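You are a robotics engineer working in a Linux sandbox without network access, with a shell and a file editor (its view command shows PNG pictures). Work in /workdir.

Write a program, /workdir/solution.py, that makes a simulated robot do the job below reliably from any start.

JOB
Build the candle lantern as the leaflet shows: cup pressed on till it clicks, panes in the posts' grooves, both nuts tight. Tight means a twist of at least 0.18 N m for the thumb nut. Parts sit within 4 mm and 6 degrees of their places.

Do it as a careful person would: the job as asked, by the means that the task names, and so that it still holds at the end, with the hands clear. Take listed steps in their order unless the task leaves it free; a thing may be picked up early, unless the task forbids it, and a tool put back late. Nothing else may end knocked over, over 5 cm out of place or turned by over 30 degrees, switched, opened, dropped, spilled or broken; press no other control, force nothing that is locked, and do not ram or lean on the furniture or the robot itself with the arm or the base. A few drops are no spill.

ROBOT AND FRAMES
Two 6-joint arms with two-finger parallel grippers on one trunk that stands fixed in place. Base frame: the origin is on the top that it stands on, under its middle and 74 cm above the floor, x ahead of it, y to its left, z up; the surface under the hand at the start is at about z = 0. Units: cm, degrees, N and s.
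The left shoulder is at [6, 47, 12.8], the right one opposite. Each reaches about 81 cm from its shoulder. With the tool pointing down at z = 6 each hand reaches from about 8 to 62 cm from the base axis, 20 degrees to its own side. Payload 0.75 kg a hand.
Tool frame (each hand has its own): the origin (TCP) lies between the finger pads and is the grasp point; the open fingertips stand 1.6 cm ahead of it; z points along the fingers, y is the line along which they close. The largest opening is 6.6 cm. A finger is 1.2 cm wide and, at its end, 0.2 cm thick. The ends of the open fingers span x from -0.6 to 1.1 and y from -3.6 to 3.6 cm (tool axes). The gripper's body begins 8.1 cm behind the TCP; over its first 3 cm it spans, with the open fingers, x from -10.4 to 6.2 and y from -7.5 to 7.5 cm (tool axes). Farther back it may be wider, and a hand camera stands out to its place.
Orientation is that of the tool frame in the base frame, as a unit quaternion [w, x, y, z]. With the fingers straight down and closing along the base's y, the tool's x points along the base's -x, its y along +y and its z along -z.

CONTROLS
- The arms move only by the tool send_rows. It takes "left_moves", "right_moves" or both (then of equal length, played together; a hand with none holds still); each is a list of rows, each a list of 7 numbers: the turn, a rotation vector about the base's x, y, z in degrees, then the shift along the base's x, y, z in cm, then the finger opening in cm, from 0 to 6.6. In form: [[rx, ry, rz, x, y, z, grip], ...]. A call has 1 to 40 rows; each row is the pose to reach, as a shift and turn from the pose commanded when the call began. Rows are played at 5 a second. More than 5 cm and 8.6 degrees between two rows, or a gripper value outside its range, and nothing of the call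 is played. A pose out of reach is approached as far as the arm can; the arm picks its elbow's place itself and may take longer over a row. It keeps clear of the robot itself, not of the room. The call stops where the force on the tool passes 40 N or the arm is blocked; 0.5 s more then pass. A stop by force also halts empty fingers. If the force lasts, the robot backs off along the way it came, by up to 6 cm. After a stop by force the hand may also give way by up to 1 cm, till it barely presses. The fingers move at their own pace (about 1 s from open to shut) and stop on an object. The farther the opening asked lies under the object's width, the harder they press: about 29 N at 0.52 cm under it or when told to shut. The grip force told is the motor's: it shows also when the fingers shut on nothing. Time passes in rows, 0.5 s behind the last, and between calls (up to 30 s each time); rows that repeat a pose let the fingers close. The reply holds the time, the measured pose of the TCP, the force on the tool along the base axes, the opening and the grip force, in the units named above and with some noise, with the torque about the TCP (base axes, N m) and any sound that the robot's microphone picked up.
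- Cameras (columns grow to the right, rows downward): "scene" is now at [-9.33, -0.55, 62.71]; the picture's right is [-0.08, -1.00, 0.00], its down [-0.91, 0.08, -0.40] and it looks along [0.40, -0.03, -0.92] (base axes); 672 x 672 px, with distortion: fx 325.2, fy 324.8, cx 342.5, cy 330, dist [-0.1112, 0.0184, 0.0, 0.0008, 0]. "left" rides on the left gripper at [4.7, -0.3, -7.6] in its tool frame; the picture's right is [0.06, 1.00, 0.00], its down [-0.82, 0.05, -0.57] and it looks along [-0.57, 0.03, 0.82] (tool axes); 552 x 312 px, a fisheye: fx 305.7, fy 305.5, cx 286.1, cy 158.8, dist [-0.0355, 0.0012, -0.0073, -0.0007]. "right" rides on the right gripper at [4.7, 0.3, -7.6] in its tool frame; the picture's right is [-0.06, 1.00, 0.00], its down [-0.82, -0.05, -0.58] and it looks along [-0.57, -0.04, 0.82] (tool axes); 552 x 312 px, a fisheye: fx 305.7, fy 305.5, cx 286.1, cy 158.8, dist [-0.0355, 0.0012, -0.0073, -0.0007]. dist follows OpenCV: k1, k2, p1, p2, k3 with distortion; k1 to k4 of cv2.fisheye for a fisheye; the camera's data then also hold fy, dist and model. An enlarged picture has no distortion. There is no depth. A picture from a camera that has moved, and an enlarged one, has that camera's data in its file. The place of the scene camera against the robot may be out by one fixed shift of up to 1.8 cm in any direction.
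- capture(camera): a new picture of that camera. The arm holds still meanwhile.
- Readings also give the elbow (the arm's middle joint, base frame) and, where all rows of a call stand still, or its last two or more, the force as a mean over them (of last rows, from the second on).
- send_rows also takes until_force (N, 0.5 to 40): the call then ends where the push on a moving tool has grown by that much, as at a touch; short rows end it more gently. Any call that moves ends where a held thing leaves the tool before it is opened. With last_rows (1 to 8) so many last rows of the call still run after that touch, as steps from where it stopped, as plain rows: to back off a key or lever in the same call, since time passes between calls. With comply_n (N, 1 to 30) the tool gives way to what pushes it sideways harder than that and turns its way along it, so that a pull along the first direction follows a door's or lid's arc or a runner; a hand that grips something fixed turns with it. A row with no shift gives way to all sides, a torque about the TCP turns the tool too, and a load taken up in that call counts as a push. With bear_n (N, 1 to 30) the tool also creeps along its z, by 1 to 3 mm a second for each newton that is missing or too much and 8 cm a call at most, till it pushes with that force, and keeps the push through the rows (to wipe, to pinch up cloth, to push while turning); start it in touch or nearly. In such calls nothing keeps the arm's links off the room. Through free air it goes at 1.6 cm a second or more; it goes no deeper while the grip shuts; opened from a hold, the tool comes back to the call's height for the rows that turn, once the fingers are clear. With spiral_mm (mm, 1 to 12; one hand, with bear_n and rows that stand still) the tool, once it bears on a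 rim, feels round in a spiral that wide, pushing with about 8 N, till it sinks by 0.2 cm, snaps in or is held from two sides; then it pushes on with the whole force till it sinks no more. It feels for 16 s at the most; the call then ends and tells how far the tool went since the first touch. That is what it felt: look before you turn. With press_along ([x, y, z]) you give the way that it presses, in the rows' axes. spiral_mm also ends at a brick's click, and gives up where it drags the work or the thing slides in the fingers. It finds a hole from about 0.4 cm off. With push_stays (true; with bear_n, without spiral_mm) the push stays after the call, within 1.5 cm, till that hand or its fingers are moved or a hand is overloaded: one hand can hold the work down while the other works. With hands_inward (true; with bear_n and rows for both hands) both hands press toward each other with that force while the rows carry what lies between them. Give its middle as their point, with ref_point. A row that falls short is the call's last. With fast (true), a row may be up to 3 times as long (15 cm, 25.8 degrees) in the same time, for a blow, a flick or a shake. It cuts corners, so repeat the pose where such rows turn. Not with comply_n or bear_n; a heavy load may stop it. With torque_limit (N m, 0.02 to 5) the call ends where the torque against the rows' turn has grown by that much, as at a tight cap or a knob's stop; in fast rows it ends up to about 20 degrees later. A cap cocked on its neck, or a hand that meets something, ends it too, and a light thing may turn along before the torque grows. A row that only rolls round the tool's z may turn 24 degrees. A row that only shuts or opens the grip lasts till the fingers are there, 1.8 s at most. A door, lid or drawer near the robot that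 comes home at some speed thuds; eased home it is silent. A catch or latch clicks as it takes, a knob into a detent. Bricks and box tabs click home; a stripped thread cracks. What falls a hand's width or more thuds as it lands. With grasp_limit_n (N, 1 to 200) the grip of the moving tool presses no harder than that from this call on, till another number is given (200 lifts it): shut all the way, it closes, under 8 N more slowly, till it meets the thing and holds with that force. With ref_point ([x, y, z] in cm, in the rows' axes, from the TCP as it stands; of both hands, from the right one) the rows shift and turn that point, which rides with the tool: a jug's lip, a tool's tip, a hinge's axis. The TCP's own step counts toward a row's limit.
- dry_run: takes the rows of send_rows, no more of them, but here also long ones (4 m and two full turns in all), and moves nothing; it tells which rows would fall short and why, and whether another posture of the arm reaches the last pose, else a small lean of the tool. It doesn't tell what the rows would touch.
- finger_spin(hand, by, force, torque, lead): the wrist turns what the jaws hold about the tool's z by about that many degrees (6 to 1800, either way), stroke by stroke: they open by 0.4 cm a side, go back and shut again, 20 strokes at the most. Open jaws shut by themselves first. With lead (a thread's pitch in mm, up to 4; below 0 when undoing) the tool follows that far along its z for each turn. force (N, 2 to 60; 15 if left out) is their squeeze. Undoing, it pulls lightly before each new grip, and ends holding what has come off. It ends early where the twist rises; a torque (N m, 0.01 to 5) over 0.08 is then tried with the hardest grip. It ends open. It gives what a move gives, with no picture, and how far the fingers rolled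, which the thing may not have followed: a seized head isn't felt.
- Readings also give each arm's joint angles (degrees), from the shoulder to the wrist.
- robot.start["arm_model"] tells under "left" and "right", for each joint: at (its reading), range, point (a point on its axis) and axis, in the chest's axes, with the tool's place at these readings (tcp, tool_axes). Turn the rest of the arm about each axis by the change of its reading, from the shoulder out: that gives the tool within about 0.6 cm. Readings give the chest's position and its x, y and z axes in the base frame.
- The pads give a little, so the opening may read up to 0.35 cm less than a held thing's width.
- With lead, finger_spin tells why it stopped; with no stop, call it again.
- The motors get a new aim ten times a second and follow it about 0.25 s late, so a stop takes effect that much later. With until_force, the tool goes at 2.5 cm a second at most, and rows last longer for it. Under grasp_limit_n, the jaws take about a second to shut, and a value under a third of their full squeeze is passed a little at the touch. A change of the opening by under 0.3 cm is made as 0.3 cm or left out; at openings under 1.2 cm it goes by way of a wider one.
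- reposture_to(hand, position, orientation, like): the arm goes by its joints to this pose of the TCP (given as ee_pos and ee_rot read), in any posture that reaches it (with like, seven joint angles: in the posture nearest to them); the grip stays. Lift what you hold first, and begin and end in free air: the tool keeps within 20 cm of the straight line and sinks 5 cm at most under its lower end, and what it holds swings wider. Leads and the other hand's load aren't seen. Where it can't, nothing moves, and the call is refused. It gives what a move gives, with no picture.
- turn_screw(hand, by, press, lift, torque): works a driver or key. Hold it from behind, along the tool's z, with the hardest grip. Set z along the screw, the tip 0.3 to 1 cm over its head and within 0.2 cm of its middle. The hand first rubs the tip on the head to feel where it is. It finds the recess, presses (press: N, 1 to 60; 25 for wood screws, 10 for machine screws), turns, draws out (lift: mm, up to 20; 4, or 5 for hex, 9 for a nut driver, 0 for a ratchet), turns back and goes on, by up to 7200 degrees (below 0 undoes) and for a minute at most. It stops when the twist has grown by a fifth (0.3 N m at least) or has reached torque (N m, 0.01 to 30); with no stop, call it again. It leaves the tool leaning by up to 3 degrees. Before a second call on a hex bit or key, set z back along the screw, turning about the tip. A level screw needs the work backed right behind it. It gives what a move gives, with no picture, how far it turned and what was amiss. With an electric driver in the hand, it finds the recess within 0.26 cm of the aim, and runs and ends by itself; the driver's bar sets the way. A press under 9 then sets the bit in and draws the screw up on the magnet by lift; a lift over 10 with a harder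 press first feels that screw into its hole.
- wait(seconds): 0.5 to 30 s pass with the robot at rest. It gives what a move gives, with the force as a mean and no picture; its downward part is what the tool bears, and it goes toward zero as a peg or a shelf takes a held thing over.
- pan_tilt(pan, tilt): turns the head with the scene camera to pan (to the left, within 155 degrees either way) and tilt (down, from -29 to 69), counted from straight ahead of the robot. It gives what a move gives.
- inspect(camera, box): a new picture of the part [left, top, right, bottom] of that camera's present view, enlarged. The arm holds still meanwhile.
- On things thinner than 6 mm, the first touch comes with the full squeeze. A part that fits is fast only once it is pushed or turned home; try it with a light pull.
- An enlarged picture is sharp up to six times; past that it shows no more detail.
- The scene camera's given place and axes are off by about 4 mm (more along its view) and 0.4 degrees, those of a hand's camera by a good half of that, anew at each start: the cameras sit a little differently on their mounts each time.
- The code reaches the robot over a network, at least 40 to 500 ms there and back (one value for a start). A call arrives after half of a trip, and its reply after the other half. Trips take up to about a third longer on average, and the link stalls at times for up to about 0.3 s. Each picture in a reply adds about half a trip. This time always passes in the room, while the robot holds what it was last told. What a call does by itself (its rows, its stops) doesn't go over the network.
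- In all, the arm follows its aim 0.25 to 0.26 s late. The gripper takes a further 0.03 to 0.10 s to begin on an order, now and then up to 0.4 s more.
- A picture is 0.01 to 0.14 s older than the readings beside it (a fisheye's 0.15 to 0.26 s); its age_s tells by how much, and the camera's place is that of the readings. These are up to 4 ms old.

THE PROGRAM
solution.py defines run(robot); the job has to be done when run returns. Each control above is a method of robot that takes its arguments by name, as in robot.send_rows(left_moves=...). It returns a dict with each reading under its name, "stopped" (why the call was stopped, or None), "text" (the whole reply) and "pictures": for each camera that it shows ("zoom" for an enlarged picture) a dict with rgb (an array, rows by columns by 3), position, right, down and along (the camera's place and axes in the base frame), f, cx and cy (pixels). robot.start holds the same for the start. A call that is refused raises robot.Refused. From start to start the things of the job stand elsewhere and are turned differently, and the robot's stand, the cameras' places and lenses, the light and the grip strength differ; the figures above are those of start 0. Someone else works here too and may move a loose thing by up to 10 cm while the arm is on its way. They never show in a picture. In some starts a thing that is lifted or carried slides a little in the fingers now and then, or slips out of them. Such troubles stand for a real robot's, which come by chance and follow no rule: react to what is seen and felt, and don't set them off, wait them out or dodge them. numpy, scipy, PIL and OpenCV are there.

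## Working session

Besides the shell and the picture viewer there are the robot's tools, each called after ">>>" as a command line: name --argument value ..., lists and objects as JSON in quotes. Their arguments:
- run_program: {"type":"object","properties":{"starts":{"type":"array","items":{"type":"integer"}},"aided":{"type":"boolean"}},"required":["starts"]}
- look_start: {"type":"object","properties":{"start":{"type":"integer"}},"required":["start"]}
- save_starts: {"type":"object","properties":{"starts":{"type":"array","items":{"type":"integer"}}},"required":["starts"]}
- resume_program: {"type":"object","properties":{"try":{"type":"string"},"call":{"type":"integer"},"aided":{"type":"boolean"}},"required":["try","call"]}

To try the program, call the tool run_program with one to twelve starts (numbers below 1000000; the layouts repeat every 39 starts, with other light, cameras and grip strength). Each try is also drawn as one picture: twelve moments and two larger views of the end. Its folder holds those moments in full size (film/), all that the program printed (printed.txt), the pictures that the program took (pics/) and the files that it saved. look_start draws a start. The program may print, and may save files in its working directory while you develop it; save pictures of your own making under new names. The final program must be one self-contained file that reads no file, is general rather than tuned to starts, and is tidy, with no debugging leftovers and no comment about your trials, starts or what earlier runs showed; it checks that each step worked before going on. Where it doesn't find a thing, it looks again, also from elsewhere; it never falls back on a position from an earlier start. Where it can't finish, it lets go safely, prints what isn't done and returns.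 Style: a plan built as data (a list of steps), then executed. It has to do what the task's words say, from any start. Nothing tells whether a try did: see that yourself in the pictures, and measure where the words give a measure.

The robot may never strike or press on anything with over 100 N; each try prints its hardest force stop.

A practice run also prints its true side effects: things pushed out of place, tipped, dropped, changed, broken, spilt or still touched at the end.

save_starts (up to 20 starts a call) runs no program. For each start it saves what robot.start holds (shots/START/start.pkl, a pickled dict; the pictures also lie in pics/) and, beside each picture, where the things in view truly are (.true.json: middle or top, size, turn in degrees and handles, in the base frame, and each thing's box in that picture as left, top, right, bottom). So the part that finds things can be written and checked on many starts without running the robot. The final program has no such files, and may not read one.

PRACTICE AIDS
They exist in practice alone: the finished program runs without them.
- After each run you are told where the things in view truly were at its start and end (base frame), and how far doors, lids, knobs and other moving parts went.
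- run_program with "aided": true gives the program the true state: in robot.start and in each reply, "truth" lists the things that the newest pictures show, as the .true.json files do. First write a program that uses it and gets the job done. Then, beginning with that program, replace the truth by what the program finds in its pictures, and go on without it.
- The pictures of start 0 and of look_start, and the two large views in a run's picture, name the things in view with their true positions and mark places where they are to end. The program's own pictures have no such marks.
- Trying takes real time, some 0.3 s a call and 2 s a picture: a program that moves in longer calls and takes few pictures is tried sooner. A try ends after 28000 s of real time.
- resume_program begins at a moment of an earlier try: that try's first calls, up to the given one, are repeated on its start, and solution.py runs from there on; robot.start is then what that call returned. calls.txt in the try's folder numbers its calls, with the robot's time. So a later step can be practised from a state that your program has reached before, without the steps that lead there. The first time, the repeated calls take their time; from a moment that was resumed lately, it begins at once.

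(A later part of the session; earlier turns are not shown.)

```bash
cd /workdir && cat src/l_build.py src/m_plan.py
```

```text
# ---------------------------------------------------------------- building

class Seat:
    """A part's place on the base or in a rack, and the heights over it at which the part has to find its way in."""

    def __init__(self, name, kind, frame, entries, guides=(), thread=0.0, rack=None):
        self.name, self.kind, self.frame, self.entries, self.rack = name, kind, frame, entries, rack
        self.thread = thread  # how far over the seat a thread may stop the part
        self.guides = guides  # other seats, each with a point of its part that leads into this one
        self.part, self.turn = None, np.eye(4)
        self.swing = None     # of a nut: the hand's heading on the base, and the roll that it has room for
        self.rise = entries[0] + 1.0

    def stretch(self, arm, sites):
        """How far an arm has to stretch over the seat, with the base at a site or at each of many."""
        height = self.kind.depth + max(self.rise, self.kind.overlap + 0.8)
        points = np.c_[apply(self.frame, self.kind.points) + height * Z, np.ones(len(self.kind.points))]
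        return arm.linkage.stretch(np.swapaxes(sites @ points.T, -1, -2)[..., :3]).min(-1)


PROBES = 0.09 * np.array([(0, 0, 0), (0, 0, 0), (0, 1, 0), (0, -1, 0), (1, 0, 0), (-1, 0, 0), (1, 1, 0), (-1, -1, 0)])
TIGHT = 0.23  # the twist, in N m and with the wrist's friction, that a tight nut resists
FIRM = 0.28   # the twist that a nut is given, if the fingers do not slip first
SHORT = 0.09  # how far over the strap a nut waits for the other
AJAR = 3.4    # the opening in which the fingers go back round a nut


def movable(thing):
    return isinstance(thing, Part) and thing.kind in SMALL and thing.parent is None


class Builder(Mover):

    def __init__(self, robot):
        super().__init__(robot)
        self.seated, self.stopped_over = [], False
        self.under_way = None, None, None  # the arm, the seat and the part

    def spare(self, kind):
        """The known parts of a kind that are not built in yet."""
        return [part for part in self.parts(kind) if part not in self.seated]

    def lift_for(self, part):
        if part.parent is self.base:
            return max(2.5, {GLASS: 18.0, CORNER_POST: 5.0}.get(part.kind, 0) - part.place[2])
        return super().lift_for(part)

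    # ------------------------------------------------------------ a site for the base

    def arms_for(self, seat, site=None):
        """The arms that reach a seat at a site and, for a part that cannot stand on the table, also its rack."""
        racked = [part for part in self.spare(seat.kind) if part.parent in self.parts(POST_RACK, PANE_RACK)]
        return [arm for arm in self.arms if (site is None or seat.stretch(arm, site) < Linkage.STRETCH)
                and all(arm.linkage.stretch(part.place + 12 * Z) < 62 for part in racked)]

    def site_costs(self, sites, seats):
        """For each site: how hard the arms must stretch, and how many parts would have to change hands."""
        costs = np.zeros(len(sites))
        for seat in seats:
            parts, options = self.spare(seat.kind), [np.full(len(sites), np.inf)]
            for arm in self.arms_for(seat):
                stretch = seat.stretch(arm, sites)
                strain = np.where((stretch > 35) & (stretch < 58.7), 0.4 * (stretch - 57.5).clip(0), np.inf)
                handed = parts and all(arm.linkage.stretch(part.place + 6 * Z) > 58 for part in parts)
                options.append(strain + bool(handed) * (3.0 if seat.kind is TOP_FRAME else 1.2))
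            costs += np.min(options, 0)
        return costs

    def reaches(self, site, seats):
        """Whether the hands have room at all these seats with the base at a site."""
        start, self.base.pose = self.base.pose, site
        loose = [part for part in self.parts() if part.kind in SMALL and part.parent is None]
        try:
            for seat in seats:
                tools = [site @ seat.frame @ flat(0, 0, turn) @ grip for grip in seat.kind.grips(0)
                         for turn in ([0] if len(seat.kind.holds) > 4 else np.arange(0, 360, seat.kind.period))]
                spaces = [self.space(arm, loose + self.rig.bodies(), opening=seat.kind.opening)
                          for arm in self.arms_for(seat, site)]
                if not any(self.grip_cost(space, seat.kind, tool, seat.rise) < np.inf for space in spaces for tool in tools):
                    return False
            return True
        finally:
            self.base.pose = start

    def sites(self, seats):
        """Sites from which the seats can be filled, those that make the least work first."""
        others = [thing for thing in self.things if thing not in self.rig.bodies() and not thing.rides_on(self.base)]
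        grid = np.mgrid[16:42:1.5, -24:24:1.0, 15:180:15].reshape(3, -1).T
        costs = self.site_costs(np.array([flat(*site) for site in grid]), seats)
        costs += (length(grid[:, :2] - self.base.place[:2]) / 100 + (19 - grid[:, 0]).clip(0) / 10
                  + np.abs(wrap(grid[:, 2] - yaw_of(self.base.pose), 180)) / 400)
        for k, thing in product(np.flatnonzero(costs < np.inf), others):
            room = gap(BASE.shape, flat(*grid[k]), thing.shape, thing.pose) if costs[k] < np.inf else FAR
            costs[k] += (FAR - room) / 20 if room > (1.4 if movable(thing) else 2.5) else 1.0 if movable(thing) else np.inf
        taken = []
        for k in np.argsort(costs)[:np.sum(costs < np.inf)]:
            if all(length((grid[k] - other) * [1, 1, 0.1]) > 2.5 for other in taken):
                taken.append(grid[k])
                yield flat(*grid[k])

    def best_carry(self, site, loose):
        """The carry to a site that needs the fewest of the loose parts cleared away: its cost, itself and those."""
        best = np.inf, None, None
        hemmed = [part for part in loose if length(part.place - site[:3, 3]) < 26
                  and not any(self.takes(arm, part, part.pose, site) for arm in self.arms)
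                  and any(self.takes(arm, part, part.pose, flat(99, 0)) for arm in self.arms)]
        for carry in Carry.options(self, site):
            blocking = list(dict.fromkeys(carry.in_the_way() + hemmed))
            cost = len(blocking) + carry.lift / 5
            if cost < best[0] and set(blocking) <= set(loose) and carry.find_holds(blocking):
                best = cost, carry, blocking
        return best

    def choose_carry(self, sites, seats):
        """Of the first few sites that the base can be carried to, the best: cost, carry and what is in its way."""
        carries, loose = [], [part for part in self.parts() if movable(part) and self.gets_at(part)]
        for count, site in enumerate(sites):
            cost, carry, blocking = self.best_carry(site, loose) if self.reaches(site, seats) else (np.inf, None, None)
            if carry:
                carries.append((cost + self.site_costs(site[None], seats)[0] + count / 20, carry, blocking))
            if len(carries) == 4 or count == 24:
                break
        return min(carries, key=lambda item: item[0], default=(np.inf, None, None))

    def place_base(self, seats):
        """Bring the base to where the hands can fill these seats from straight above, or to a stop on the way."""
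        cost, carry, blocking = self.choose_carry(self.sites(seats), seats)
        stops = sorted((flat(*stop) for stop in product((20, 24, 28, 32), (-4, 1, 6, 11), (60, 90, 120))),
                       key=lambda stop: length(offset(stop, flat(25, 3, 80)) * [1, 1, 0, 0, 0, 0.2]))
        if cost > 5 and not self.stopped_over:
            self.stopped_over = True
            cost, carry, blocking = min((cost, carry, blocking), self.choose_carry(stops, []), key=lambda item: item[0])
        if not carry:
            raise Trouble("the base cannot be brought within reach")
        log('CARRY', round(cost, 1), carry.site[:2, 3], yaw_of(carry.site).round(), round(carry.turn), carry.lift, list(carry.holds.values()), [b.name for b in blocking])
        for part in sorted(blocking, key=lambda part: -part.kind.height):
            wanted = [arm for seat in seats if seat.kind is part.kind for arm in self.arms_for(seat, carry.site)]
            nearest = min(wanted or [self.glazier()], key=lambda arm: length(part.place - arm.linkage.shoulder))
            self.shift(part, nearest, carry.poses)
        self.park()
        self.carry_base(carry)

    def make_room(self):
        """Move the tall parts that the posts would keep the hands from."""
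        posts = Body("posts", rack_shape(SOCKET + 1.1, SOCKET + 1.1, BOARD + POST + TENON), self.base.pose)
        for part in self.parts(STRAP, HOOD):
            if not part.fallen() and not self.gets_at(part, [posts]) and self.gets_at(part):
                self.shift(part, self.glazier())

    # ------------------------------------------------------------ putting a part in

    def pose_of(self, seat):
        """A seat's pose in the room, shifted and turned along with the parts that lead into it."""
        frame = seat.frame
        if seat.guides:
            drawn = np.array([apply(guide.frame @ guide.turn, point) for guide, point in seat.guides])
            found = np.array([apply(guide.part.local, point) for guide, point in seat.guides])
            turn = np.degrees(np.cross(unit(drawn[1] - drawn[0]), unit(found[1] - found[0]))[2])
            frame = moved(frame, np.r_[(found - drawn).mean(0)[:2], 0, 0, 0, turn])
        return (seat.rack or self.base).pose @ frame @ seat.turn

    def shaky(self, parts):
        """Parts of the lantern, as loose as they sit in it."""
        play = {CORNER_POST: (0.03, 1.5), TOP_FRAME: (0.04, 0.2), HOOD: (0.05, 0.5), STRAP: (0.06, 0.4), NUT: (0.03, 0)}
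        return [Loose(part, (shift, shift, 0.02), (0.1, 0.1, turn))
                for part in parts if part.kind in play for shift, turn in [play[part.kind]]]

    def work_views(self, arm, part, holder):
        deck = self.deck if self.deck.parent is holder else holder
        return [self.sight.view(arm), self.sight.view(None, outline_points([part, deck]))]

    def look_at_work(self, arm, part, slack, views=None, rack=None):
        """Fit a part, held or put in, and the lantern or a rack to pictures from the hand and from the head."""
        holder = rack or self.base
        others = [other for other in self.family(holder) if other is not part]
        views = views or self.work_views(arm, part, holder)
        for _ in range(2):
            loose = [self.in_hand(arm, slack) if part is arm.held else Loose(part, 0.15 * slack, 1.5 * slack),
                     on_table(holder, 0.15 * slack, 0.5 * slack), *self.shaky(others)]
            if self.sight.measure(arm, views, [part, *others], loose, least=0.4, rest=0.4):
                return
            self.sight.measure(None, views, others, [on_table(holder, 0.8, 3)])
        raise Trouble(f"the {part.name} or the {holder.name} is not where it should be")

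    def hardest(self, seats):
        """Of the seats that are still empty, the one that is hardest to reach."""
        return max((seat for seat in seats if seat.part is None), key=lambda seat: min(
            [seat.stretch(arm, self.base.pose) for arm in self.arms_for(seat)] or [0]))

    def take(self, way, seat):
        seat.turn = inv(self.base.pose @ seat.frame) @ way.goal
        self.under_way = way.arm, seat, way.part
        self.pick(way)

    def fetch(self, seats, stage):
        """Get a part for one of the seats into a hand that reaches that seat.

        Where no hand has a way, the base is stood elsewhere for the rest of the stage, or the part is brought nearer.
        """
        kind = seats[0].kind
        self.search(*LARGE)
        self.tidy_up()
        self.search(*LARGE, *[kind] * (not self.spare(kind)))
        self.stopped_over = False
        for _ in range(5):
            seat, parts = self.hardest(seats), self.spare(kind)
            if not parts or self.missing(BASE):
                raise Trouble(f"no {kind.name if self.base in self.things else 'base'} is to be seen")
            way = cheapest(self.way(part, self.base.pose @ seat.frame, seat.rise) for part in parts)
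            if way:
                log('WAY', seat.name, way.arm.side, round(way.cost, 1))
                return self.take(way, seat)
            rest = [seat for seat in stage if seat.part is None]
            if not self.reaches(self.base.pose, rest) and not any(part.kind is TOP_FRAME for part in self.seated):
                self.place_base(rest)
            elif self.arms_for(seat, self.base.pose) and parts[0].parent is None:
                self.shift(*min(product(parts, self.arms_for(seat, self.base.pose)),
                                key=lambda pair: pair[1].linkage.stretch(pair[0].place)))
        raise Trouble(f"there is no way to bring the {kind.name} to its seat")

    def insert(self, arm, seat):
        """Lower the held part through the seat's entries, feeling for them, until it rests."""
        rig, part = self.rig, arm.held

        def tool(height, shift=np.zeros(3)):
            return self.pose_of(seat) @ pose(shift + height * Z) @ inv(part.local)

        for _ in range(3):
            self.bring(arm, self.pose_of(seat) @ pose(seat.rise * Z))
            reached = all(arm.linkage.solve(tool(height), Linkage.STRETCH + 0.4) is not None for height in (0, seat.rise))
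            if reached and self.sunk(part) < 0.55 * part.kind.overlap:
                break
            self.grip_anew(arm)
        self.hover(arm, [tool(seat.rise + more) for more in (0.8, 0)])
        self.look_at_work(arm, part, 1.0, rack=seat.rack)
        rig.slide(arm, tool(seat.entries[0] + 0.7), 0.5)
        for entry in seat.entries:
            for probe in PROBES:
                if rig.creep(arm, tool(entry + 0.5), part.local[:3, 3], 0.4) > 0.6:
                    raise Trouble(f"the {part.name} meets something on its way in")
                self.look_at_work(arm, part, 0.4, rack=seat.rack)
                left = rig.creep(arm, tool(entry - 0.45, probe), part.local[:3, 3])
                if 0.15 <= left < 0.9 and part.kind is TOP_FRAME:
                    rig.rub(arm, tool(entry), 0.22, 3.0)
                    left = rig.creep(arm, tool(entry - 0.45), part.local[:3, 3])
                log('entry', entry, left, offset(part.pose, self.pose_of(seat)))
                if left < 0.15:
                    break
                rig.slide(arm, tool(entry + 0.7), 0.5)
            else:
                raise Trouble(f"the {part.name} does not go in")
        rig.creep(arm, tool(min(0.5 + seat.thread, entry - 0.4)), part.local[:3, 3], 0.8, 12)
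        left = rig.creep(arm, tool(-0.6), part.local[:3, 3], 0.2)
        log('seated', left - 0.6, offset(part.pose, self.pose_of(seat)))

    def click_home(self, arm):
        """Press the held part down, harder and harder, till it clicks."""
        rig, joints = self.rig, arm.joints
< truncated lines 261-272 >
...or part.parent not in (self.base, arm.hand):
            self.under_way = None, None, None
            self.fetch(seats, stage)
        elif not arm.held and not self.sits(seat, part):
            way = self.way(part, self.base.pose @ seat.frame, seat.rise)
            if not way:
                raise Trouble(f"there is no way to take the {part.name} out again")
            self.take(way, seat)
        arm, seat, part = self.under_way
        if arm.held:
            self.rig.heard = ""
            self.insert(arm, seat)
            if seat.kind is CUP:
                self.click_home(arm)
                part.pose = self.pose_of(seat)
            self.release(arm, self.base)
            views = self.work_views(arm, part, self.base)
            if not self.sits(seat, part):
                places = [part.local, inv(self.base.pose) @ self.pose_of(seat) @ pose(0.65 * seat.thread * Z)]
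                self.sight.likeliest(views, part, places, lambda: Loose(part, 0.15, 1.5))
            self.look_at_work(arm, part, 1.0, views)
        log('DONE', seat.name, offset(part.pose, self.pose_of(seat)))
        if not self.sits(seat, part):
            raise Trouble(f"the {part.name} does not sit right")
        seat.part, self.under_way = part, (None, None, None)
        self.seated.append(part)

    def sits(self, seat, part, screwed=False):
        miss = offset(part.pose, self.pose_of(seat))
        miss[2] -= np.clip(miss[2], 0, 0 if screwed else seat.thread)
        return length(miss[:3]) < 0.35 and length(miss[3:5] if part.kind.round else miss[3:]) < 5

    # ------------------------------------------------------------ screwing

    def roll_room(self, arm, seat):
        """The heading, on the base, in the middle of the widest roll that the hand has at a nut; and that roll."""
        place = apply(self.base.pose @ seat.frame, 2.2 * Z)
        space, bearing = self.space(arm, [seat.part, *self.rig.bodies()], opening=AJAR), bearing_of(arm, place)
        joints = arm.linkage.solve(pose(place, hand_down(bearing)))
        if joints is not None:
            rolls = np.arange(-160, 161, 5)
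            room = np.array([space.clearance(joints + roll * np.eye(6)[5]) for roll in rolls])
            for span in (80, 70, 60, 50, 40):
                least = np.lib.stride_tricks.sliding_window_view(room, span // 5 + 1).min(1)
                if least.max() > 0.2:
                    return bearing - rolls[least.argmax()] - span / 2 - yaw_of(self.base.pose), span
        raise Trouble(f"the {arm.side} hand has no room to turn the {seat.name}")

    def nut_grip(self, seat, roll=0.0, inset=0.0):
        """The tool at a nut, which lies inset along the pads from the axis of the roll."""
        heading = yaw_of(self.base.pose) + seat.swing[0]
        return pose(seat.part.place + 2.0 * Z + inset * rot(heading * Z) @ X, hand_down(heading - roll))

    def reach_nut(self, seat):
        """Bring the open fingers round a nut; gives the arm and its roll."""
        arm = min(self.arms, key=lambda arm: seat.stretch(arm, self.base.pose))
        seat.swing = seat.swing or self.roll_room(arm, seat)
        if length(arm.hand.place - self.nut_grip(seat)[:3, 3]) > 0.7:
            self.back_off(arm)
            arm.opening = AJAR
            self.hover(arm, [NUT.clear_of(self.nut_grip(seat), 1.5)])
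            self.look_at_work(arm, seat.part, 1.0)
            self.rig.slide(arm, self.nut_grip(seat))
        return arm, seat.swing[1]

    def wind_up(self, arm, seat, inset):
        """Centre the open fingers on a nut, at the start of their roll."""
        tool, arm.opening = self.nut_grip(seat, -seat.swing[1] / 2, inset), AJAR
        self.rig.slide(arm, tool, 4.0)
        self.rig.settle(arm, tool)
        self.rig.ease(arm)

    def gap_under(self, seat):
        return apply(inv(self.deck.pose), seat.part.place)[2] - FRAME - FOOT

    def run_down(self, seat):
        """Run a nut down in quick strokes till it is just short of the strap."""
        arm, span = self.reach_nut(seat)
        stroke = [(0, 0.0), *[(span / 4, 0.0)] * 4, (0, 0.0), (0, AJAR), *[(-span / 4, AJAR)] * 4]
        advance = PITCH * span / 360
        for _ in range(12):
            strokes = min(6, round((self.gap_under(seat) - SHORT) / advance))
            log('screw', seat.name, round(self.gap_under(seat), 2), span)
            if strokes < 2:
                return
            self.wind_up(arm, seat, PAD / 3)
            for count in ((strokes + 1) // 2, strokes // 2):
                if self.rig.roll(arm, stroke * count + [(0, AJAR)] * 2):
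                    raise Trouble(f"the {seat.name} does not turn freely")
            seat.part.local = shifted(seat.part.local, -strokes * advance * Z)
            self.look_at_work(arm, seat.part, 0.7)
        raise Trouble(f"the {seat.name} does not run down")

    def twist(self, arm, span, limit):
        """A stroke in steps, till the nut resists a twist of limit or slides off the pads.

        Gives the twist after each step, and whether the nut has stayed between the pads.
        """
        felt, rolled, held = [0.0], 0, True
        while rolled < span and felt[-1] < limit and held:
            step = min(10 if felt[-1] > limit - 0.06 else 20, span - rolled)
            if self.rig.roll(arm, [(0, 0.0), (step, 0.0), (0, 0.0), (0, 0.0)]):
                raise Trouble("the fingers lose the nut")
            rolled, held = rolled + step, arm.width > NUT.width - 0.27
            felt.append(arm.moment[2])
        log('   twist', limit, rolled, np.array(felt[1:]), 'w', arm.width)
        self.rig.roll(arm, [(0, AJAR), *[(-rolled / 4, AJAR)] * 4, (0, AJAR), (0, AJAR)])
        return felt[1:], held

    def screw_home(self, seat):
        """Tighten a nut; gives whether it was tight already."""
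        (arm, span), peaks = self.reach_nut(seat), []
        for stroke in range(14):
            self.wind_up(arm, seat, PAD)
            felt, held = self.twist(arm, span, FIRM if stroke else TIGHT)
            if not stroke and max(felt[:2]) >= TIGHT:
                return True
            seat.part.local = shifted(seat.part.local, -np.clip(self.gap_under(seat), 0, PITCH * span / 360) * Z)
            peaks.append(max(felt))
            if stroke % 4 == 3 or not held:
                self.look_at_work(arm, seat.part, 0.7 if held else 2.0)
            if peaks[-1] >= FIRM or sum(peak >= TIGHT for peak in peaks) == 3:
                return False
        raise Trouble(f"the {seat.name} does not get tight")

    def tighten(self, seats):
        """Tighten the nuts by turns, as each eases the other, till one is found to be tight already."""
        for visit, seat in enumerate(seats * 4):
            if self.screw_home(seat) and visit:
                return
        raise Trouble("the nuts do not stay tight")

    # ------------------------------------------------------------ trouble, and the end

    def back_off(self, arm):
        """Draw a hand out of the work: an empty one along its fingers, a full one upward."""
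        if arm.held and arm.width < arm.held.kind.width_in(arm.held.grip) * 0.5:
            self.forget(arm.held)
            arm.held.attach(None)
            arm.held = None
        if not arm.held and arm.opening < arm.width + 0.3 and arm.opening < WIDE:
            self.rig.grip([arm], min(arm.width + 1.0, WIDE))
        for _ in range(10):
            way = Z if arm.held else -arm.hand.pose[:3, 2]
            path = arm.line(shifted(arm.hand.pose, 2 * way))
            if path is None or self.space(arm).clearance(arm.joints) > 1.2:
                break
            self.rig.drive({arm: path}, 0.8)

    def look_below(self, part):
        """Look whether a part that has left the fingers has dropped back into its rack, or on into its seat."""
        (parent, local), (_, seat, taken), lost_at = part.home, self.under_way, part.pose
        places = [(parent, parent.pose @ local)] if parent else []
        if taken is part and length((self.pose_of(seat) - lost_at)[:2, 3]) < 4:
            places += [(self.base, self.pose_of(seat) @ pose(height * Z)) for height in (0.65 * seat.thread, *seat.entries)]
        for part.parent, part.pose in places:
            if self.sight.measure(None, [self.sight.view(None, outline_points([part]))], [part], [Loose(part, 0.1, 1.5)]):
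                self.things.append(part)
                return
        part.parent, part.pose = None, lost_at

    def put_back(self, arm):
        """Put the held part into its rack, if it has one, or else where it was taken from."""
        part, (parent, local) = arm.held, arm.held.home
        if part.rack:
            parent, local = part.rack, inv(part.rack.pose) @ Righter(self, part, arm).best_slot(part.grip)
            depth = parent.kind.height - apply(local, part.shape.cloud)[:, 2].min()
            self.insert(arm, Seat("slot", part.kind, local, [depth], rack=parent))
        else:
            self.lower(arm, local if parent is None else parent.pose @ local)
        self.release(arm, parent)

    def stand_up(self, part):
        """Right a fallen part; a post or a pane goes back into its rack."""
        for _ in range(10):
            part.pose, way = Righter.best_way(self, part)
            log('STAND', part.name, fmt(part.pose), *((way.arm.side, round(way.cost, 1), fmt(way.goal), 'tilt', 180 - lean_of(part.pose @ way.grip).round()) if way else ()))
            if way:
                self.pick(way)
                if part.rack and lean_of(way.goal) < 5:
                    self.put_back(way.arm)
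                else:
                    self.put_down(way.arm, way.goal)
            elif part.kind is GLASS:
                Raiser(self, part).go_on()
            else:
                self.doubt(part)
                break
            if not part.fallen():
                return
        raise Trouble(f"there is no way to stand the {part.name} up")

    def tidy_up(self):
        """Find what has been dropped or knocked over, and right it."""
        for part in self.missing():
            if part.lost and part.kind.holds:
                self.hunt(part)
        for part in sorted(filter(Part.fallen, self.parts()), key=lambda part: -apply(part.pose, part.shape.bounds[0])[2]):
            self.stand_up(part)

    def regroup(self, afresh):
        """Draw the hands back and look round; a held part is put back to start afresh, or if it has no seat to go to."""
        for arm in self.arms:
            self.back_off(arm)
        self.park(*[arm for arm in self.arms if not arm.held])
        for part in self.missing():
            if part.home:
                self.look_below(part)
        if self.sight.table is not None:
            self.look_round()
        for arm in self.arms:
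            if arm.held and (afresh or arm.held not in self.under_way):
                self.put_back(arm)

    def finish(self, seats):
        """Take the hands away, and see that each part sits where it belongs."""
        for arm in self.arms:
            self.back_off(arm)
        self.park()
        parts = self.family(self.base)
        view = self.sight.view(None, outline_points(parts))
        fit = Fit([view], parts, [on_table(self.base, 0.3, 1), *self.shaky(parts)], self.sight.screens()).search()
        log('FINISH', [(part.name, round(fit.quality(part), 2), round(fit.seen[part])) for part in parts])
        if fit.quality() < self.sight.GOOD:
            raise Trouble("the lantern does not look right")
        for seat in seats:
            if not self.sits(seat, seat.part, screwed=True):
                raise Trouble(f"the {seat.name} does not sit right")

    def give_up(self):
        """Put what is held back where it was taken from, and take the hands away."""
        self.regroup(True)
        self.park()


# ---------------------------------------------------------------- the plan

def make_plan():
    """The steps, each a name, a method of the builder and its arguments, in the leaflet's order."""
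    top, deck = BOARD + POST, BOARD + POST + FRAME
    cup = Seat("cup", CUP, flat(0, 0, 0, BOARD), [0.7])
    candle = Seat("candle", CANDLE, flat(0, 0, 0, BOARD + 1.4), [2.0])
    posts = [Seat(f"post {k + 1}", CORNER_POST, flat(a * SOCKET, b * SOCKET, 180 + 90 * k, BOARD), [TENON])
             for k, (a, b) in enumerate(CORNERS)]
    panes = [Seat(f"pane {k + 1}", GLASS, flat(0, 0, 90 * k) @ flat(0, SOCKET, 0, BOARD), [POST + TENON, POST],
                  [(posts[k], (0.7, 0, POST)), (posts[(k + 1) % 4], (0, 0.7, POST))]) for k in range(4)]
    frame = Seat("top frame", TOP_FRAME, flat(0, 0, 0, top), [ROD_TOP - top, TENON])
    hood = Seat("hood", HOOD, flat(0, 0, 0, deck - 0.8), [0.8], [(frame, 3 * X), (frame, -3 * X)])
    strap = Seat("strap", STRAP, flat(0, 0, 0, deck), [ROD_TOP - deck])
    nuts = [Seat(f"nut {k + 1}", NUT, flat(x, 0, 0, deck + FOOT), [ROD_TOP - deck - FOOT], thread=1.0)
            for k, x in enumerate((ROD, -ROD))]
    lower, upper = [cup, candle, *posts], [*panes, frame, hood, strap, *nuts]
    return [
        ("clear the view", Builder.wake),
        ("find the parts", Builder.survey),
        ("learn the arms' errors", Builder.calibrate),
        ("find the hidden parts", Builder.search),
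        ("press the cup on", Builder.install, [cup], lower),
        ("put the candle in", Builder.install, [candle], lower),
        ("make room round the base", Builder.make_room),
        *[(f"put post {k + 1} in", Builder.install, posts, lower) for k in range(4)],
        *[(f"slide pane {k + 1} in", Builder.install, panes, upper) for k in range(4)],
        ("put the top frame on", Builder.install, [frame], upper),
        ("put the hood in", Builder.install, [hood], upper),
        ("put the strap on", Builder.install, [strap], upper),
        *[(f"set nut {k + 1} on its rod", Builder.install, nuts, upper) for k in range(2)],
        # A nut tightened alone would lever the frame off the posts, so both are run down first.
        *[(f"run nut {k + 1} down", Builder.run_down, nuts[k]) for k in range(2)],
        ("tighten the nuts", Builder.tighten, nuts[::-1]),
        ("check the lantern", Builder.finish, lower + upper),
    ]


def carry_out(builder, step, tries=10):
    """Do a step, regrouping after each trouble; gives whether it is done."""
    name, action, *arguments = step
    for attempt in range(tries):
        try:
            if attempt:
                builder.regroup(afresh=attempt % 3 == 0)
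            action(builder, *arguments)
            return True
        except (Trouble, builder.rig.robot.Refused) as trouble:
            print(f"{name}: {trouble}")
    return False


def run(robot):
    builder, plan = Builder(robot), make_plan()
    for number, step in enumerate(plan):
        if not carry_out(builder, step):
            carry_out(builder, ("let go", Builder.give_up), 2)
            print("not done:", "; ".join(name for name, *_ in plan[number:]))
            return
    print("the lantern is built")
```

```bash
cd /workdir && sed -n 255,278p src/l_build.py; cat src/d_view.py
```

```text
        left = rig.creep(arm, tool(-0.6), part.local[:3, 3], 0.2)
        log('seated', left - 0.6, offset(part.pose, self.pose_of(seat)))

    def click_home(self, arm):
        """Press the held part down, harder and harder, till it clicks."""
        rig, joints = self.rig, arm.joints
        for force in (8, 13, 18, 22, 26, 29, 31):
            if "snap" in rig.heard or rig.push(arm, joints, force):
                break
            log('press', force, arm.force, arm.hand.place - arm.linkage.real(joints)[:3, 3], arm.joints - joints)
        rig.ease(arm)
        if "snap" not in rig.heard:
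            raise Trouble(f"the {arm.held.name} does not click")

    def install(self, seats, stage):
        """Fill one of these seats; stage are all the seats that are filled with the base at one site."""
        arm, seat, part = self.under_way
        if part not in self.parts() or part.parent not in (self.base, arm.hand):
            self.under_way = None, None, None
            self.fetch(seats, stage)
        elif not arm.held and not self.sits(seat, part):
            way = self.way(part, self.base.pose @ seat.frame, seat.rise)
            if not way:
                raise Trouble(f"there is no way to take the {part.name} out again")


# ---------------------------------------------------------------- pictures

def camera_pose(picture):
    axes = np.array([picture["right"], picture["down"], picture["along"]], float).T
    return pose(picture["position"], Rotation.from_matrix(axes).as_matrix())


class Lens:
    def __init__(self, picture):
        self.focal = np.array([picture["f"], picture.get("fy", picture["f"])])
        self.centre = np.array([picture["cx"], picture["cy"]])
        self.size = np.array(picture["rgb"].shape[1::-1])
        self.model = picture.get("model")
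        self.dist = np.asarray(picture.get("dist", np.zeros(5)), float)

    def project(self, points):
        """Pixels of points given in the camera's frame."""
        plane = points[..., :2] / np.maximum(points[..., 2:], 1e-3)
        k = self.dist
        if self.model == "fisheye":
            radius = np.maximum(length(plane), 1e-9)[..., None]
            a = np.minimum(np.arctan(radius), 1.3)
            plane = plane / radius * a * (1 + k[0] * a**2 + k[1] * a**4 + k[2] * a**6 + k[3] * a**8)
        elif self.model:
            plane = plane.clip(-3, 3)
            x, y = plane[..., 0], plane[..., 1]
            r2 = x * x + y * y
            gain = 1 + k[0] * r2 + k[1] * r2**2 + k[4] * r2**3
            plane = np.stack([x * gain + 2 * k[2] * x * y + k[3] * (r2 + 2 * x * x),
                              y * gain + 2 * k[3] * x * y + k[2] * (r2 + 2 * y * y)], -1)
        return plane * self.focal + self.centre - PIXEL_CENTRE

    def rays(self, pixels):
        """Directions, in the camera's frame, of pixels."""
        pixels = np.asarray(pixels, float).reshape(-1, 1, 2) + PIXEL_CENTRE
        matrix = np.array([[self.focal[0], 0, self.centre[0]], [0, self.focal[1], self.centre[1]], [0, 0, 1]])
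        undo = cv2.fisheye.undistortPoints if self.model == "fisheye" else cv2.undistortPoints
        plane = undo(pixels, matrix, self.dist).reshape(-1, 2)
        return unit(np.c_[plane, np.ones(len(plane))])


PIXEL_CENTRE = 0.5


class View:
    """A picture, and the camera (a Body) that took it; movers are bodies that may have gone on when it is used."""

    def __init__(self, picture, camera, movers=()):
        self.rgb, self.lens, self.camera = picture["rgb"], Lens(picture), camera
        self.frozen = {body: Body(body.name, body.shape, body.pose) for body in movers}
        light = cv2.GaussianBlur(np.sqrt(self.rgb.astype(np.float32) + 12) * 16, (0, 0), 0.8)
        self.slopes = [cv2.Sobel(light, cv2.CV_32F, *order, ksize=3) / 8 for order in ((1, 0), (0, 1))]
        self._maps = {}

    def project(self, points):
        return self.lens.project(apply(inv(self.camera.pose), points))

    def inside(self, pixels, margin=3):
        return np.all((pixels > margin) & (pixels < self.lens.size - 1 - margin), -1)

    def on_level(self, pixels, z):
        """Where the pixels' rays meet the level z."""
        eye = self.camera.pose
        rays = self.lens.rays(pixels) @ eye[:3, :3].T
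        return eye[:3, 3] + rays * ((z - eye[2, 3]) / np.minimum(rays[:, 2], -1e-3))[:, None]

    def read(self, layer, points):
        """What a layer as large as the picture holds at the points' pixels."""
        pixels = np.rint(self.project(points)).astype(int).clip(0, self.lens.size - 1)
        return layer[pixels[..., 1], pixels[..., 0]]

    def shows(self, points, screens=()):
        shown = self.inside(self.project(points)) & (apply(inv(self.camera.pose), points)[:, 2] > 2)
        shown[shown] = ~self.hidden(points[shown], screens)
        return shown

    def cover(self, bodies, glass=False):
        """The pixels that the bodies fill."""
        layer = np.zeros(self.rgb.shape[:2], np.uint8)
        for body in map(self.frozen.get, bodies, bodies):
            for corners in () if body.shape.clear and not glass else body.shape.corners:
                points = apply(inv(self.camera.pose) @ body.pose, corners)
                pixels = self.lens.project(points[points[:, 2] > 0.2 * length(points)])
                if len(pixels) > 2:
                    cv2.fillConvexPoly(layer, cv2.convexHull(np.rint(pixels).astype(np.int32)), 1)
        return cv2.dilate(layer, np.ones((3, 3), np.uint8)) > 0

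    def tint(self, name, screens):
        """The pixels of a colour, judged against the grey of the table."""
        table = np.mgrid[4:56:1.5, -42:43:1.5, 0:1].reshape(3, -1).T
        table = table[self.shows(table, screens)]
        grey = np.median(self.read(self.rgb, table) if len(table) > 10 else self.rgb.reshape(-1, 3), 0) + 1
        light = cv2.GaussianBlur(self.rgb.astype(np.float32), (0, 0), 0.7) / grey + 0.05
        warm, dark = light[..., 0] > 1.45 * light[..., 2], light.mean(2) < 0.6
        green = light[..., 1] > 1.07 * light[..., 0]
        return {"warm": warm, "black": dark & ~warm, "white": light.min(2) > 1.4,
                "grey": (light.max(2) < 1.18 * light.min(2)) & ~dark & (light.min(2) < 1.6),
                "green": green, "glassy": green | (light[..., 0] > 1.2 * light[..., 2])}[name]

    def patches(self, layer):
        """The pixels around each large patch of a layer, the largest first."""
        layer = cv2.morphologyEx(layer.astype(np.uint8), cv2.MORPH_CLOSE, np.ones((3, 3), np.uint8))
        layer = cv2.morphologyEx(layer, cv2.MORPH_OPEN, np.ones((7, 7), np.uint8))
        outlines = sorted(cv2.findContours(layer, cv2.RETR_EXTERNAL, cv2.CHAIN_APPROX_NONE)[0], key=cv2.contourArea)
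        return [outline[:, 0] for outline in outlines[::-1] if cv2.contourArea(outline) > 2500]

    def hidden(self, points, bodies):
        hidden = np.zeros(len(points), bool)
        for body in map(self.frozen.get, bodies, bodies):
            back = inv(body.pose)
            hidden |= body.shape.hides(apply(back, points), apply(back, self.camera.place))
        return hidden

    def samples(self, body, screens, spacing=5.0):
        """Points along the body's visible edges: place and direction (its own frame) and weight."""
        edges, frame = body.shape.edges, body.pose
        eye = apply(inv(frame), self.camera.place)
        facing = [np.sum(unit(eye - edges[:, :3]) * edges[:, k:k + 3], 1) for k in (6, 9)]
        edges = edges[np.where(edges[:, 12] > 0, facing[0] * facing[1] < 0, np.maximum(*facing) > 0.03)]
        span = length(self.project(apply(frame, edges[:, :3])) - self.project(apply(frame, edges[:, 3:6])))
        counts = np.clip(np.rint(span / spacing), 1, 40).astype(int)
        index = np.repeat(np.arange(len(edges)), counts)
        share = (np.arange(len(index)) - np.repeat(np.cumsum(counts) - counts, counts) + 1.0) / (counts[index] + 1)
        along = (edges[:, 3:6] - edges[:, :3])[index]
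        points = edges[index, :3] + along * share[:, None]
        weights = edges[index, 13] * np.minimum(span / counts / spacing, 1.0)[index]
        keep = self.shows(apply(frame, points), {body, *screens})
        return points[keep], unit(along[keep]), weights[keep]

    def normals(self, points, directions):
        """Pixels of edge points, and the direction across the edge there."""
        pixels = self.project(points)
        along = unit(self.project(points + 0.02 * directions) - pixels)
        return pixels, np.stack([-along[..., 1], along[..., 0]], -1)

    def profiles(self, pixels, normals, reach):
        """Strength of edges that run the right way, sampled across each edge point."""
        steps = np.arange(-reach, reach + 1, dtype=np.float32)
        along = np.c_[normals[:, 1], -normals[:, 0]]
        total = [0, 0]
        for side in (-1.5, 0, 1.5):
            grid = ((pixels + side * along)[:, None] + steps[None, :, None] * normals[:, None]).astype(np.float32)
            total = [t + cv2.remap(s, grid, None, cv2.INTER_LINEAR) / 3 for t, s in zip(total, self.slopes)]
        across, lengthwise = [length(total[0] * n[:, None, :1] + total[1] * n[:, None, 1:]) for n in (normals, along)]
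        return np.sqrt(np.maximum(across**2 - lengthwise**2, 0))

    def edge_maps(self, blur):
        """For eight directions, how near each pixel is to an edge of that direction (0 to 1)."""
        if blur not in self._maps:
            maps = []
            for angle in np.arange(8) * np.pi / 8:
                c, s = float(np.cos(angle)), float(np.sin(angle))
                across = (c * self.slopes[0] + s * self.slopes[1])**2
                lengthwise = (c * self.slopes[1] - s * self.slopes[0])**2
                strength = np.sqrt(np.maximum(across.sum(2) - 3 * lengthwise.sum(2), 0))
                strength = strength**2 / (strength**2 + EDGE_LEVEL**2)
                wide = cv2.dilate(strength, np.ones((2 * (blur // 2) + 1,) * 2, np.uint8))
                maps.append(np.pad(cv2.GaussianBlur(wide, (0, 0), 0.3 + blur / 2), 1))
            self._maps[blur] = np.array(maps)
        return self._maps[blur]

    def edge_scores(self, pixels, normals, blur):
        bins = np.rint(np.arctan2(normals[..., 1], normals[..., 0]) * 8 / np.pi).astype(int) % 8
        cells = (np.rint(pixels) + 1).clip(0, self.lens.size + 1).astype(int)
        return self.edge_maps(blur)[bins, cells[..., 1], cells[..., 0]]


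EDGE_LEVEL = 4.0


# ---------------------------------------------------------------- fitting shapes to pictures

class Loose:
    """A body whose pose a fit may change, with how far (cm, degrees) about its pivot it is likely to be out."""

    def __init__(self, body, shift=0.0, turn=0.0, pivot=(0, 0, 0), axes=np.eye(3), doubt=None):
        self.body, self.pivot = body, pose(pivot)
        spread = np.r_[np.ones(3) * shift, np.ones(3) * turn].clip(1e-4)
        self.root = np.kron(np.eye(2), axes) * spread if doubt is None else np.linalg.cholesky(doubt)
        self.first = body.local.copy()

    def frame(self):
        return self.body.pose @ self.pivot

    def step(self, amount):
        self.body.pose = moved(self.frame(), self.root @ amount) @ inv(self.pivot)

    def strain(self):
        """How far it has gone, in units of the likely error."""
        first = self.first if self.body.parent is None else self.body.parent.pose @ self.first
        return np.linalg.solve(self.root, offset(self.frame(), first @ self.pivot))

    def undo(self):
        self.body.local = self.first.copy()


class Trace:
    """The edge points of one body in one view."""

    def __init__(self, view, body, screens, spacing=5.0):
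        self.view, self.body = view, body
        self.points, self.directions, self.weights = view.samples(body, screens, spacing)

    def locate(self):
        frame = self.body.pose
        self.world = apply(frame, self.points)
        self.pixels, self.normals = self.view.normals(self.world, self.directions @ frame[:3, :3].T)

    def flow(self, loose):
        """Pixel motion of each point for each unit of each loose body's error."""
        eye = inv(self.view.camera.pose)
        local = apply(eye, self.world)
        jacobian = np.stack([self.view.lens.project(local + 0.01 * axis) - self.pixels for axis in eye[:3, :3].T], -1)
        blocks = []
        for item in loose:
            sign = int(self.body.rides_on(item.body)) - int(self.view.camera.rides_on(item.body))
            lever = np.radians(np.cross((self.world - item.frame()[:3, 3])[:, None], jacobian))
            blocks.append(sign * 100 * np.concatenate([jacobian, lever], 2) @ item.root)
        return np.concatenate(blocks, 2)

    def match(self, reach, width):
        """For each point: the distance to the likeliest edge across it, and how clear that edge is."""
        strength = self.view.profiles(self.pixels, self.normals, reach + 1)
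        left, mid, right = strength[:, :-2], strength[:, 1:-1], strength[:, 2:]
        vertex = 0.5 * (left - right) / np.minimum(left - 2 * mid + right, -1e-6)
        places = np.arange(-reach, reach + 1) + vertex.clip(-1, 1)
        clear = ((mid >= left) & (mid > right)) * mid**2 / (mid**2 + EDGE_LEVEL**2)
        best = np.argmax(clear * mid**0.3 * np.exp(-0.5 * (places / width)**2), 1)
        rows = np.arange(len(best))
        return places[rows, best], clear[rows, best]


class Fit:
    """Moves loose bodies until their shapes' edges lie on the pictures' edges."""

    def __init__(self, views, bodies, loose, screens=()):
        self.views, self.bodies, self.loose = views, bodies, loose
        self.screens = [*bodies, *screens]
        self.support, self.seen, self.doubt = {}, {}, None

    def traces(self, spacing=5.0):
        traces = [Trace(view, body, self.screens, spacing) for view in self.views for body in self.bodies]
        return [trace for trace in traces if len(trace.points) > 2]

    def state(self):
        return [item.body.local.copy() for item in self.loose]

    def restore(self, state):
        for item, local in zip(self.loose, state):
            item.body.local = local.copy()

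    def step(self, amount):
        for k, item in enumerate(self.loose):
            item.step(amount[6 * k:6 * k + 6])

    def refine(self, widths=(4, 3, 2, 1.5, 1, 1), traces=None):
        traces = self.traces() if traces is None else traces
        size = 6 * len(self.loose)
        for width in widths:
            normal, pull = np.eye(size), -np.concatenate([item.strain() for item in self.loose])
            self.support = dict.fromkeys(self.bodies, 0.0)
            self.seen = dict.fromkeys(self.bodies, 1e-6)
            for trace in traces:
                trace.locate()
                miss, clear = trace.match(int(2 * width + 1), width)
                rows = np.einsum("ni,nij->nj", trace.normals, trace.flow(self.loose))
                weight = trace.weights * clear / (1 + (miss / (0.8 * width))**2)**2 / (1.2 * width)**2
                normal += rows.T @ (rows * weight[:, None])
                pull += rows.T @ (miss * weight)
                self.support[trace.body] += np.sum(trace.weights * clear * np.exp(-0.5 * miss**2))
                self.seen[trace.body] += trace.weights.sum()
            self.doubt = np.linalg.inv(normal)
            self.step(self.doubt @ pull)
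        return self

    def quality(self, *bodies):
        """The share of these bodies' expected edges (or of all) that the pictures bear out."""
        bodies = bodies or self.bodies
        return sum(self.support[body] for body in bodies) / sum(self.seen[body] for body in bodies)

    def search(self, tries=3000, keep=5):
        """Try many poses within the likely error, refine the best few, and stay with the best."""
        traces = self.traces(7.0)
        if not traces:
            return self.refine(traces=traces)
        for trace in traces:
            trace.locate()
        start, size = self.state(), 6 * len(self.loose)
        flows = [trace.flow(self.loose) for trace in traces]
        picks = [np.linspace(0, len(t.points) - 1, min(len(t.points), 120)).astype(int) for t in traces]
        total = sum(trace.weights.sum() for trace in traces)

        def score(amounts, blur):
            result = -0.003 * np.sum(amounts**2, 1)
            for trace, flow, pick in zip(traces, flows, picks):
                pixels = trace.pixels[pick] + (amounts @ flow[pick].reshape(-1, size).T).reshape(len(amounts), -1, 2)
                hits = trace.view.edge_scores(pixels, trace.normals[pick], blur) @ trace.weights[pick]
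                result = result + hits * len(trace.points) / len(pick) / total
            return result

        stacked = np.concatenate([flow.reshape(-1, size) for flow in flows])
        power, ways = np.linalg.eigh(2 * stacked.T @ stacked / len(stacked))
        sway = np.sqrt(power.clip(1e-9))
        random = np.random.default_rng(0)
        amounts = np.vstack([np.zeros(size), 1.2 * random.standard_normal((tries, size))])
        blur = int(np.clip(sway.max() / 5, 2, 8))
        scores = score(amounts, blur)
        seeds = []
        for index in np.argsort(-scores):
            if all(length((amounts[index] - seed) @ ways * sway) > 1.5 * blur for seed in seeds):
                seeds.append(amounts[index])
                if len(seeds) == 3 * keep:
                    break
        seeds = np.array(seeds)
        for stride, blur in ((blur, blur), (blur / 2, blur), (2.5, 2), (1.5, 2), (1.0, 2)):
            jumps = random.standard_normal((len(seeds), 60, size)) * np.minimum(0.5, 0.6 * stride / sway) @ ways.T
            jumps[:, 0] = 0
            trials = seeds[:, None] + jumps
            scores = score(trials.reshape(-1, size), blur).reshape(len(seeds), -1)
            seeds = trials[np.arange(len(seeds)), scores.argmax(1)]
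        results = []
        for seed in seeds[np.argsort(-scores.max(1))[:keep]]:
            self.restore(start)
            self.step(seed)
            self.refine((3, 2, 1.5, 1), traces)
            strain = np.concatenate([item.strain() for item in self.loose])
            results.append((self.quality() - 0.003 * strain @ strain, self.state()))
        self.restore(max(results, key=lambda result: result[0])[1])
        return self.refine((2, 1.5, 1, 1))
```

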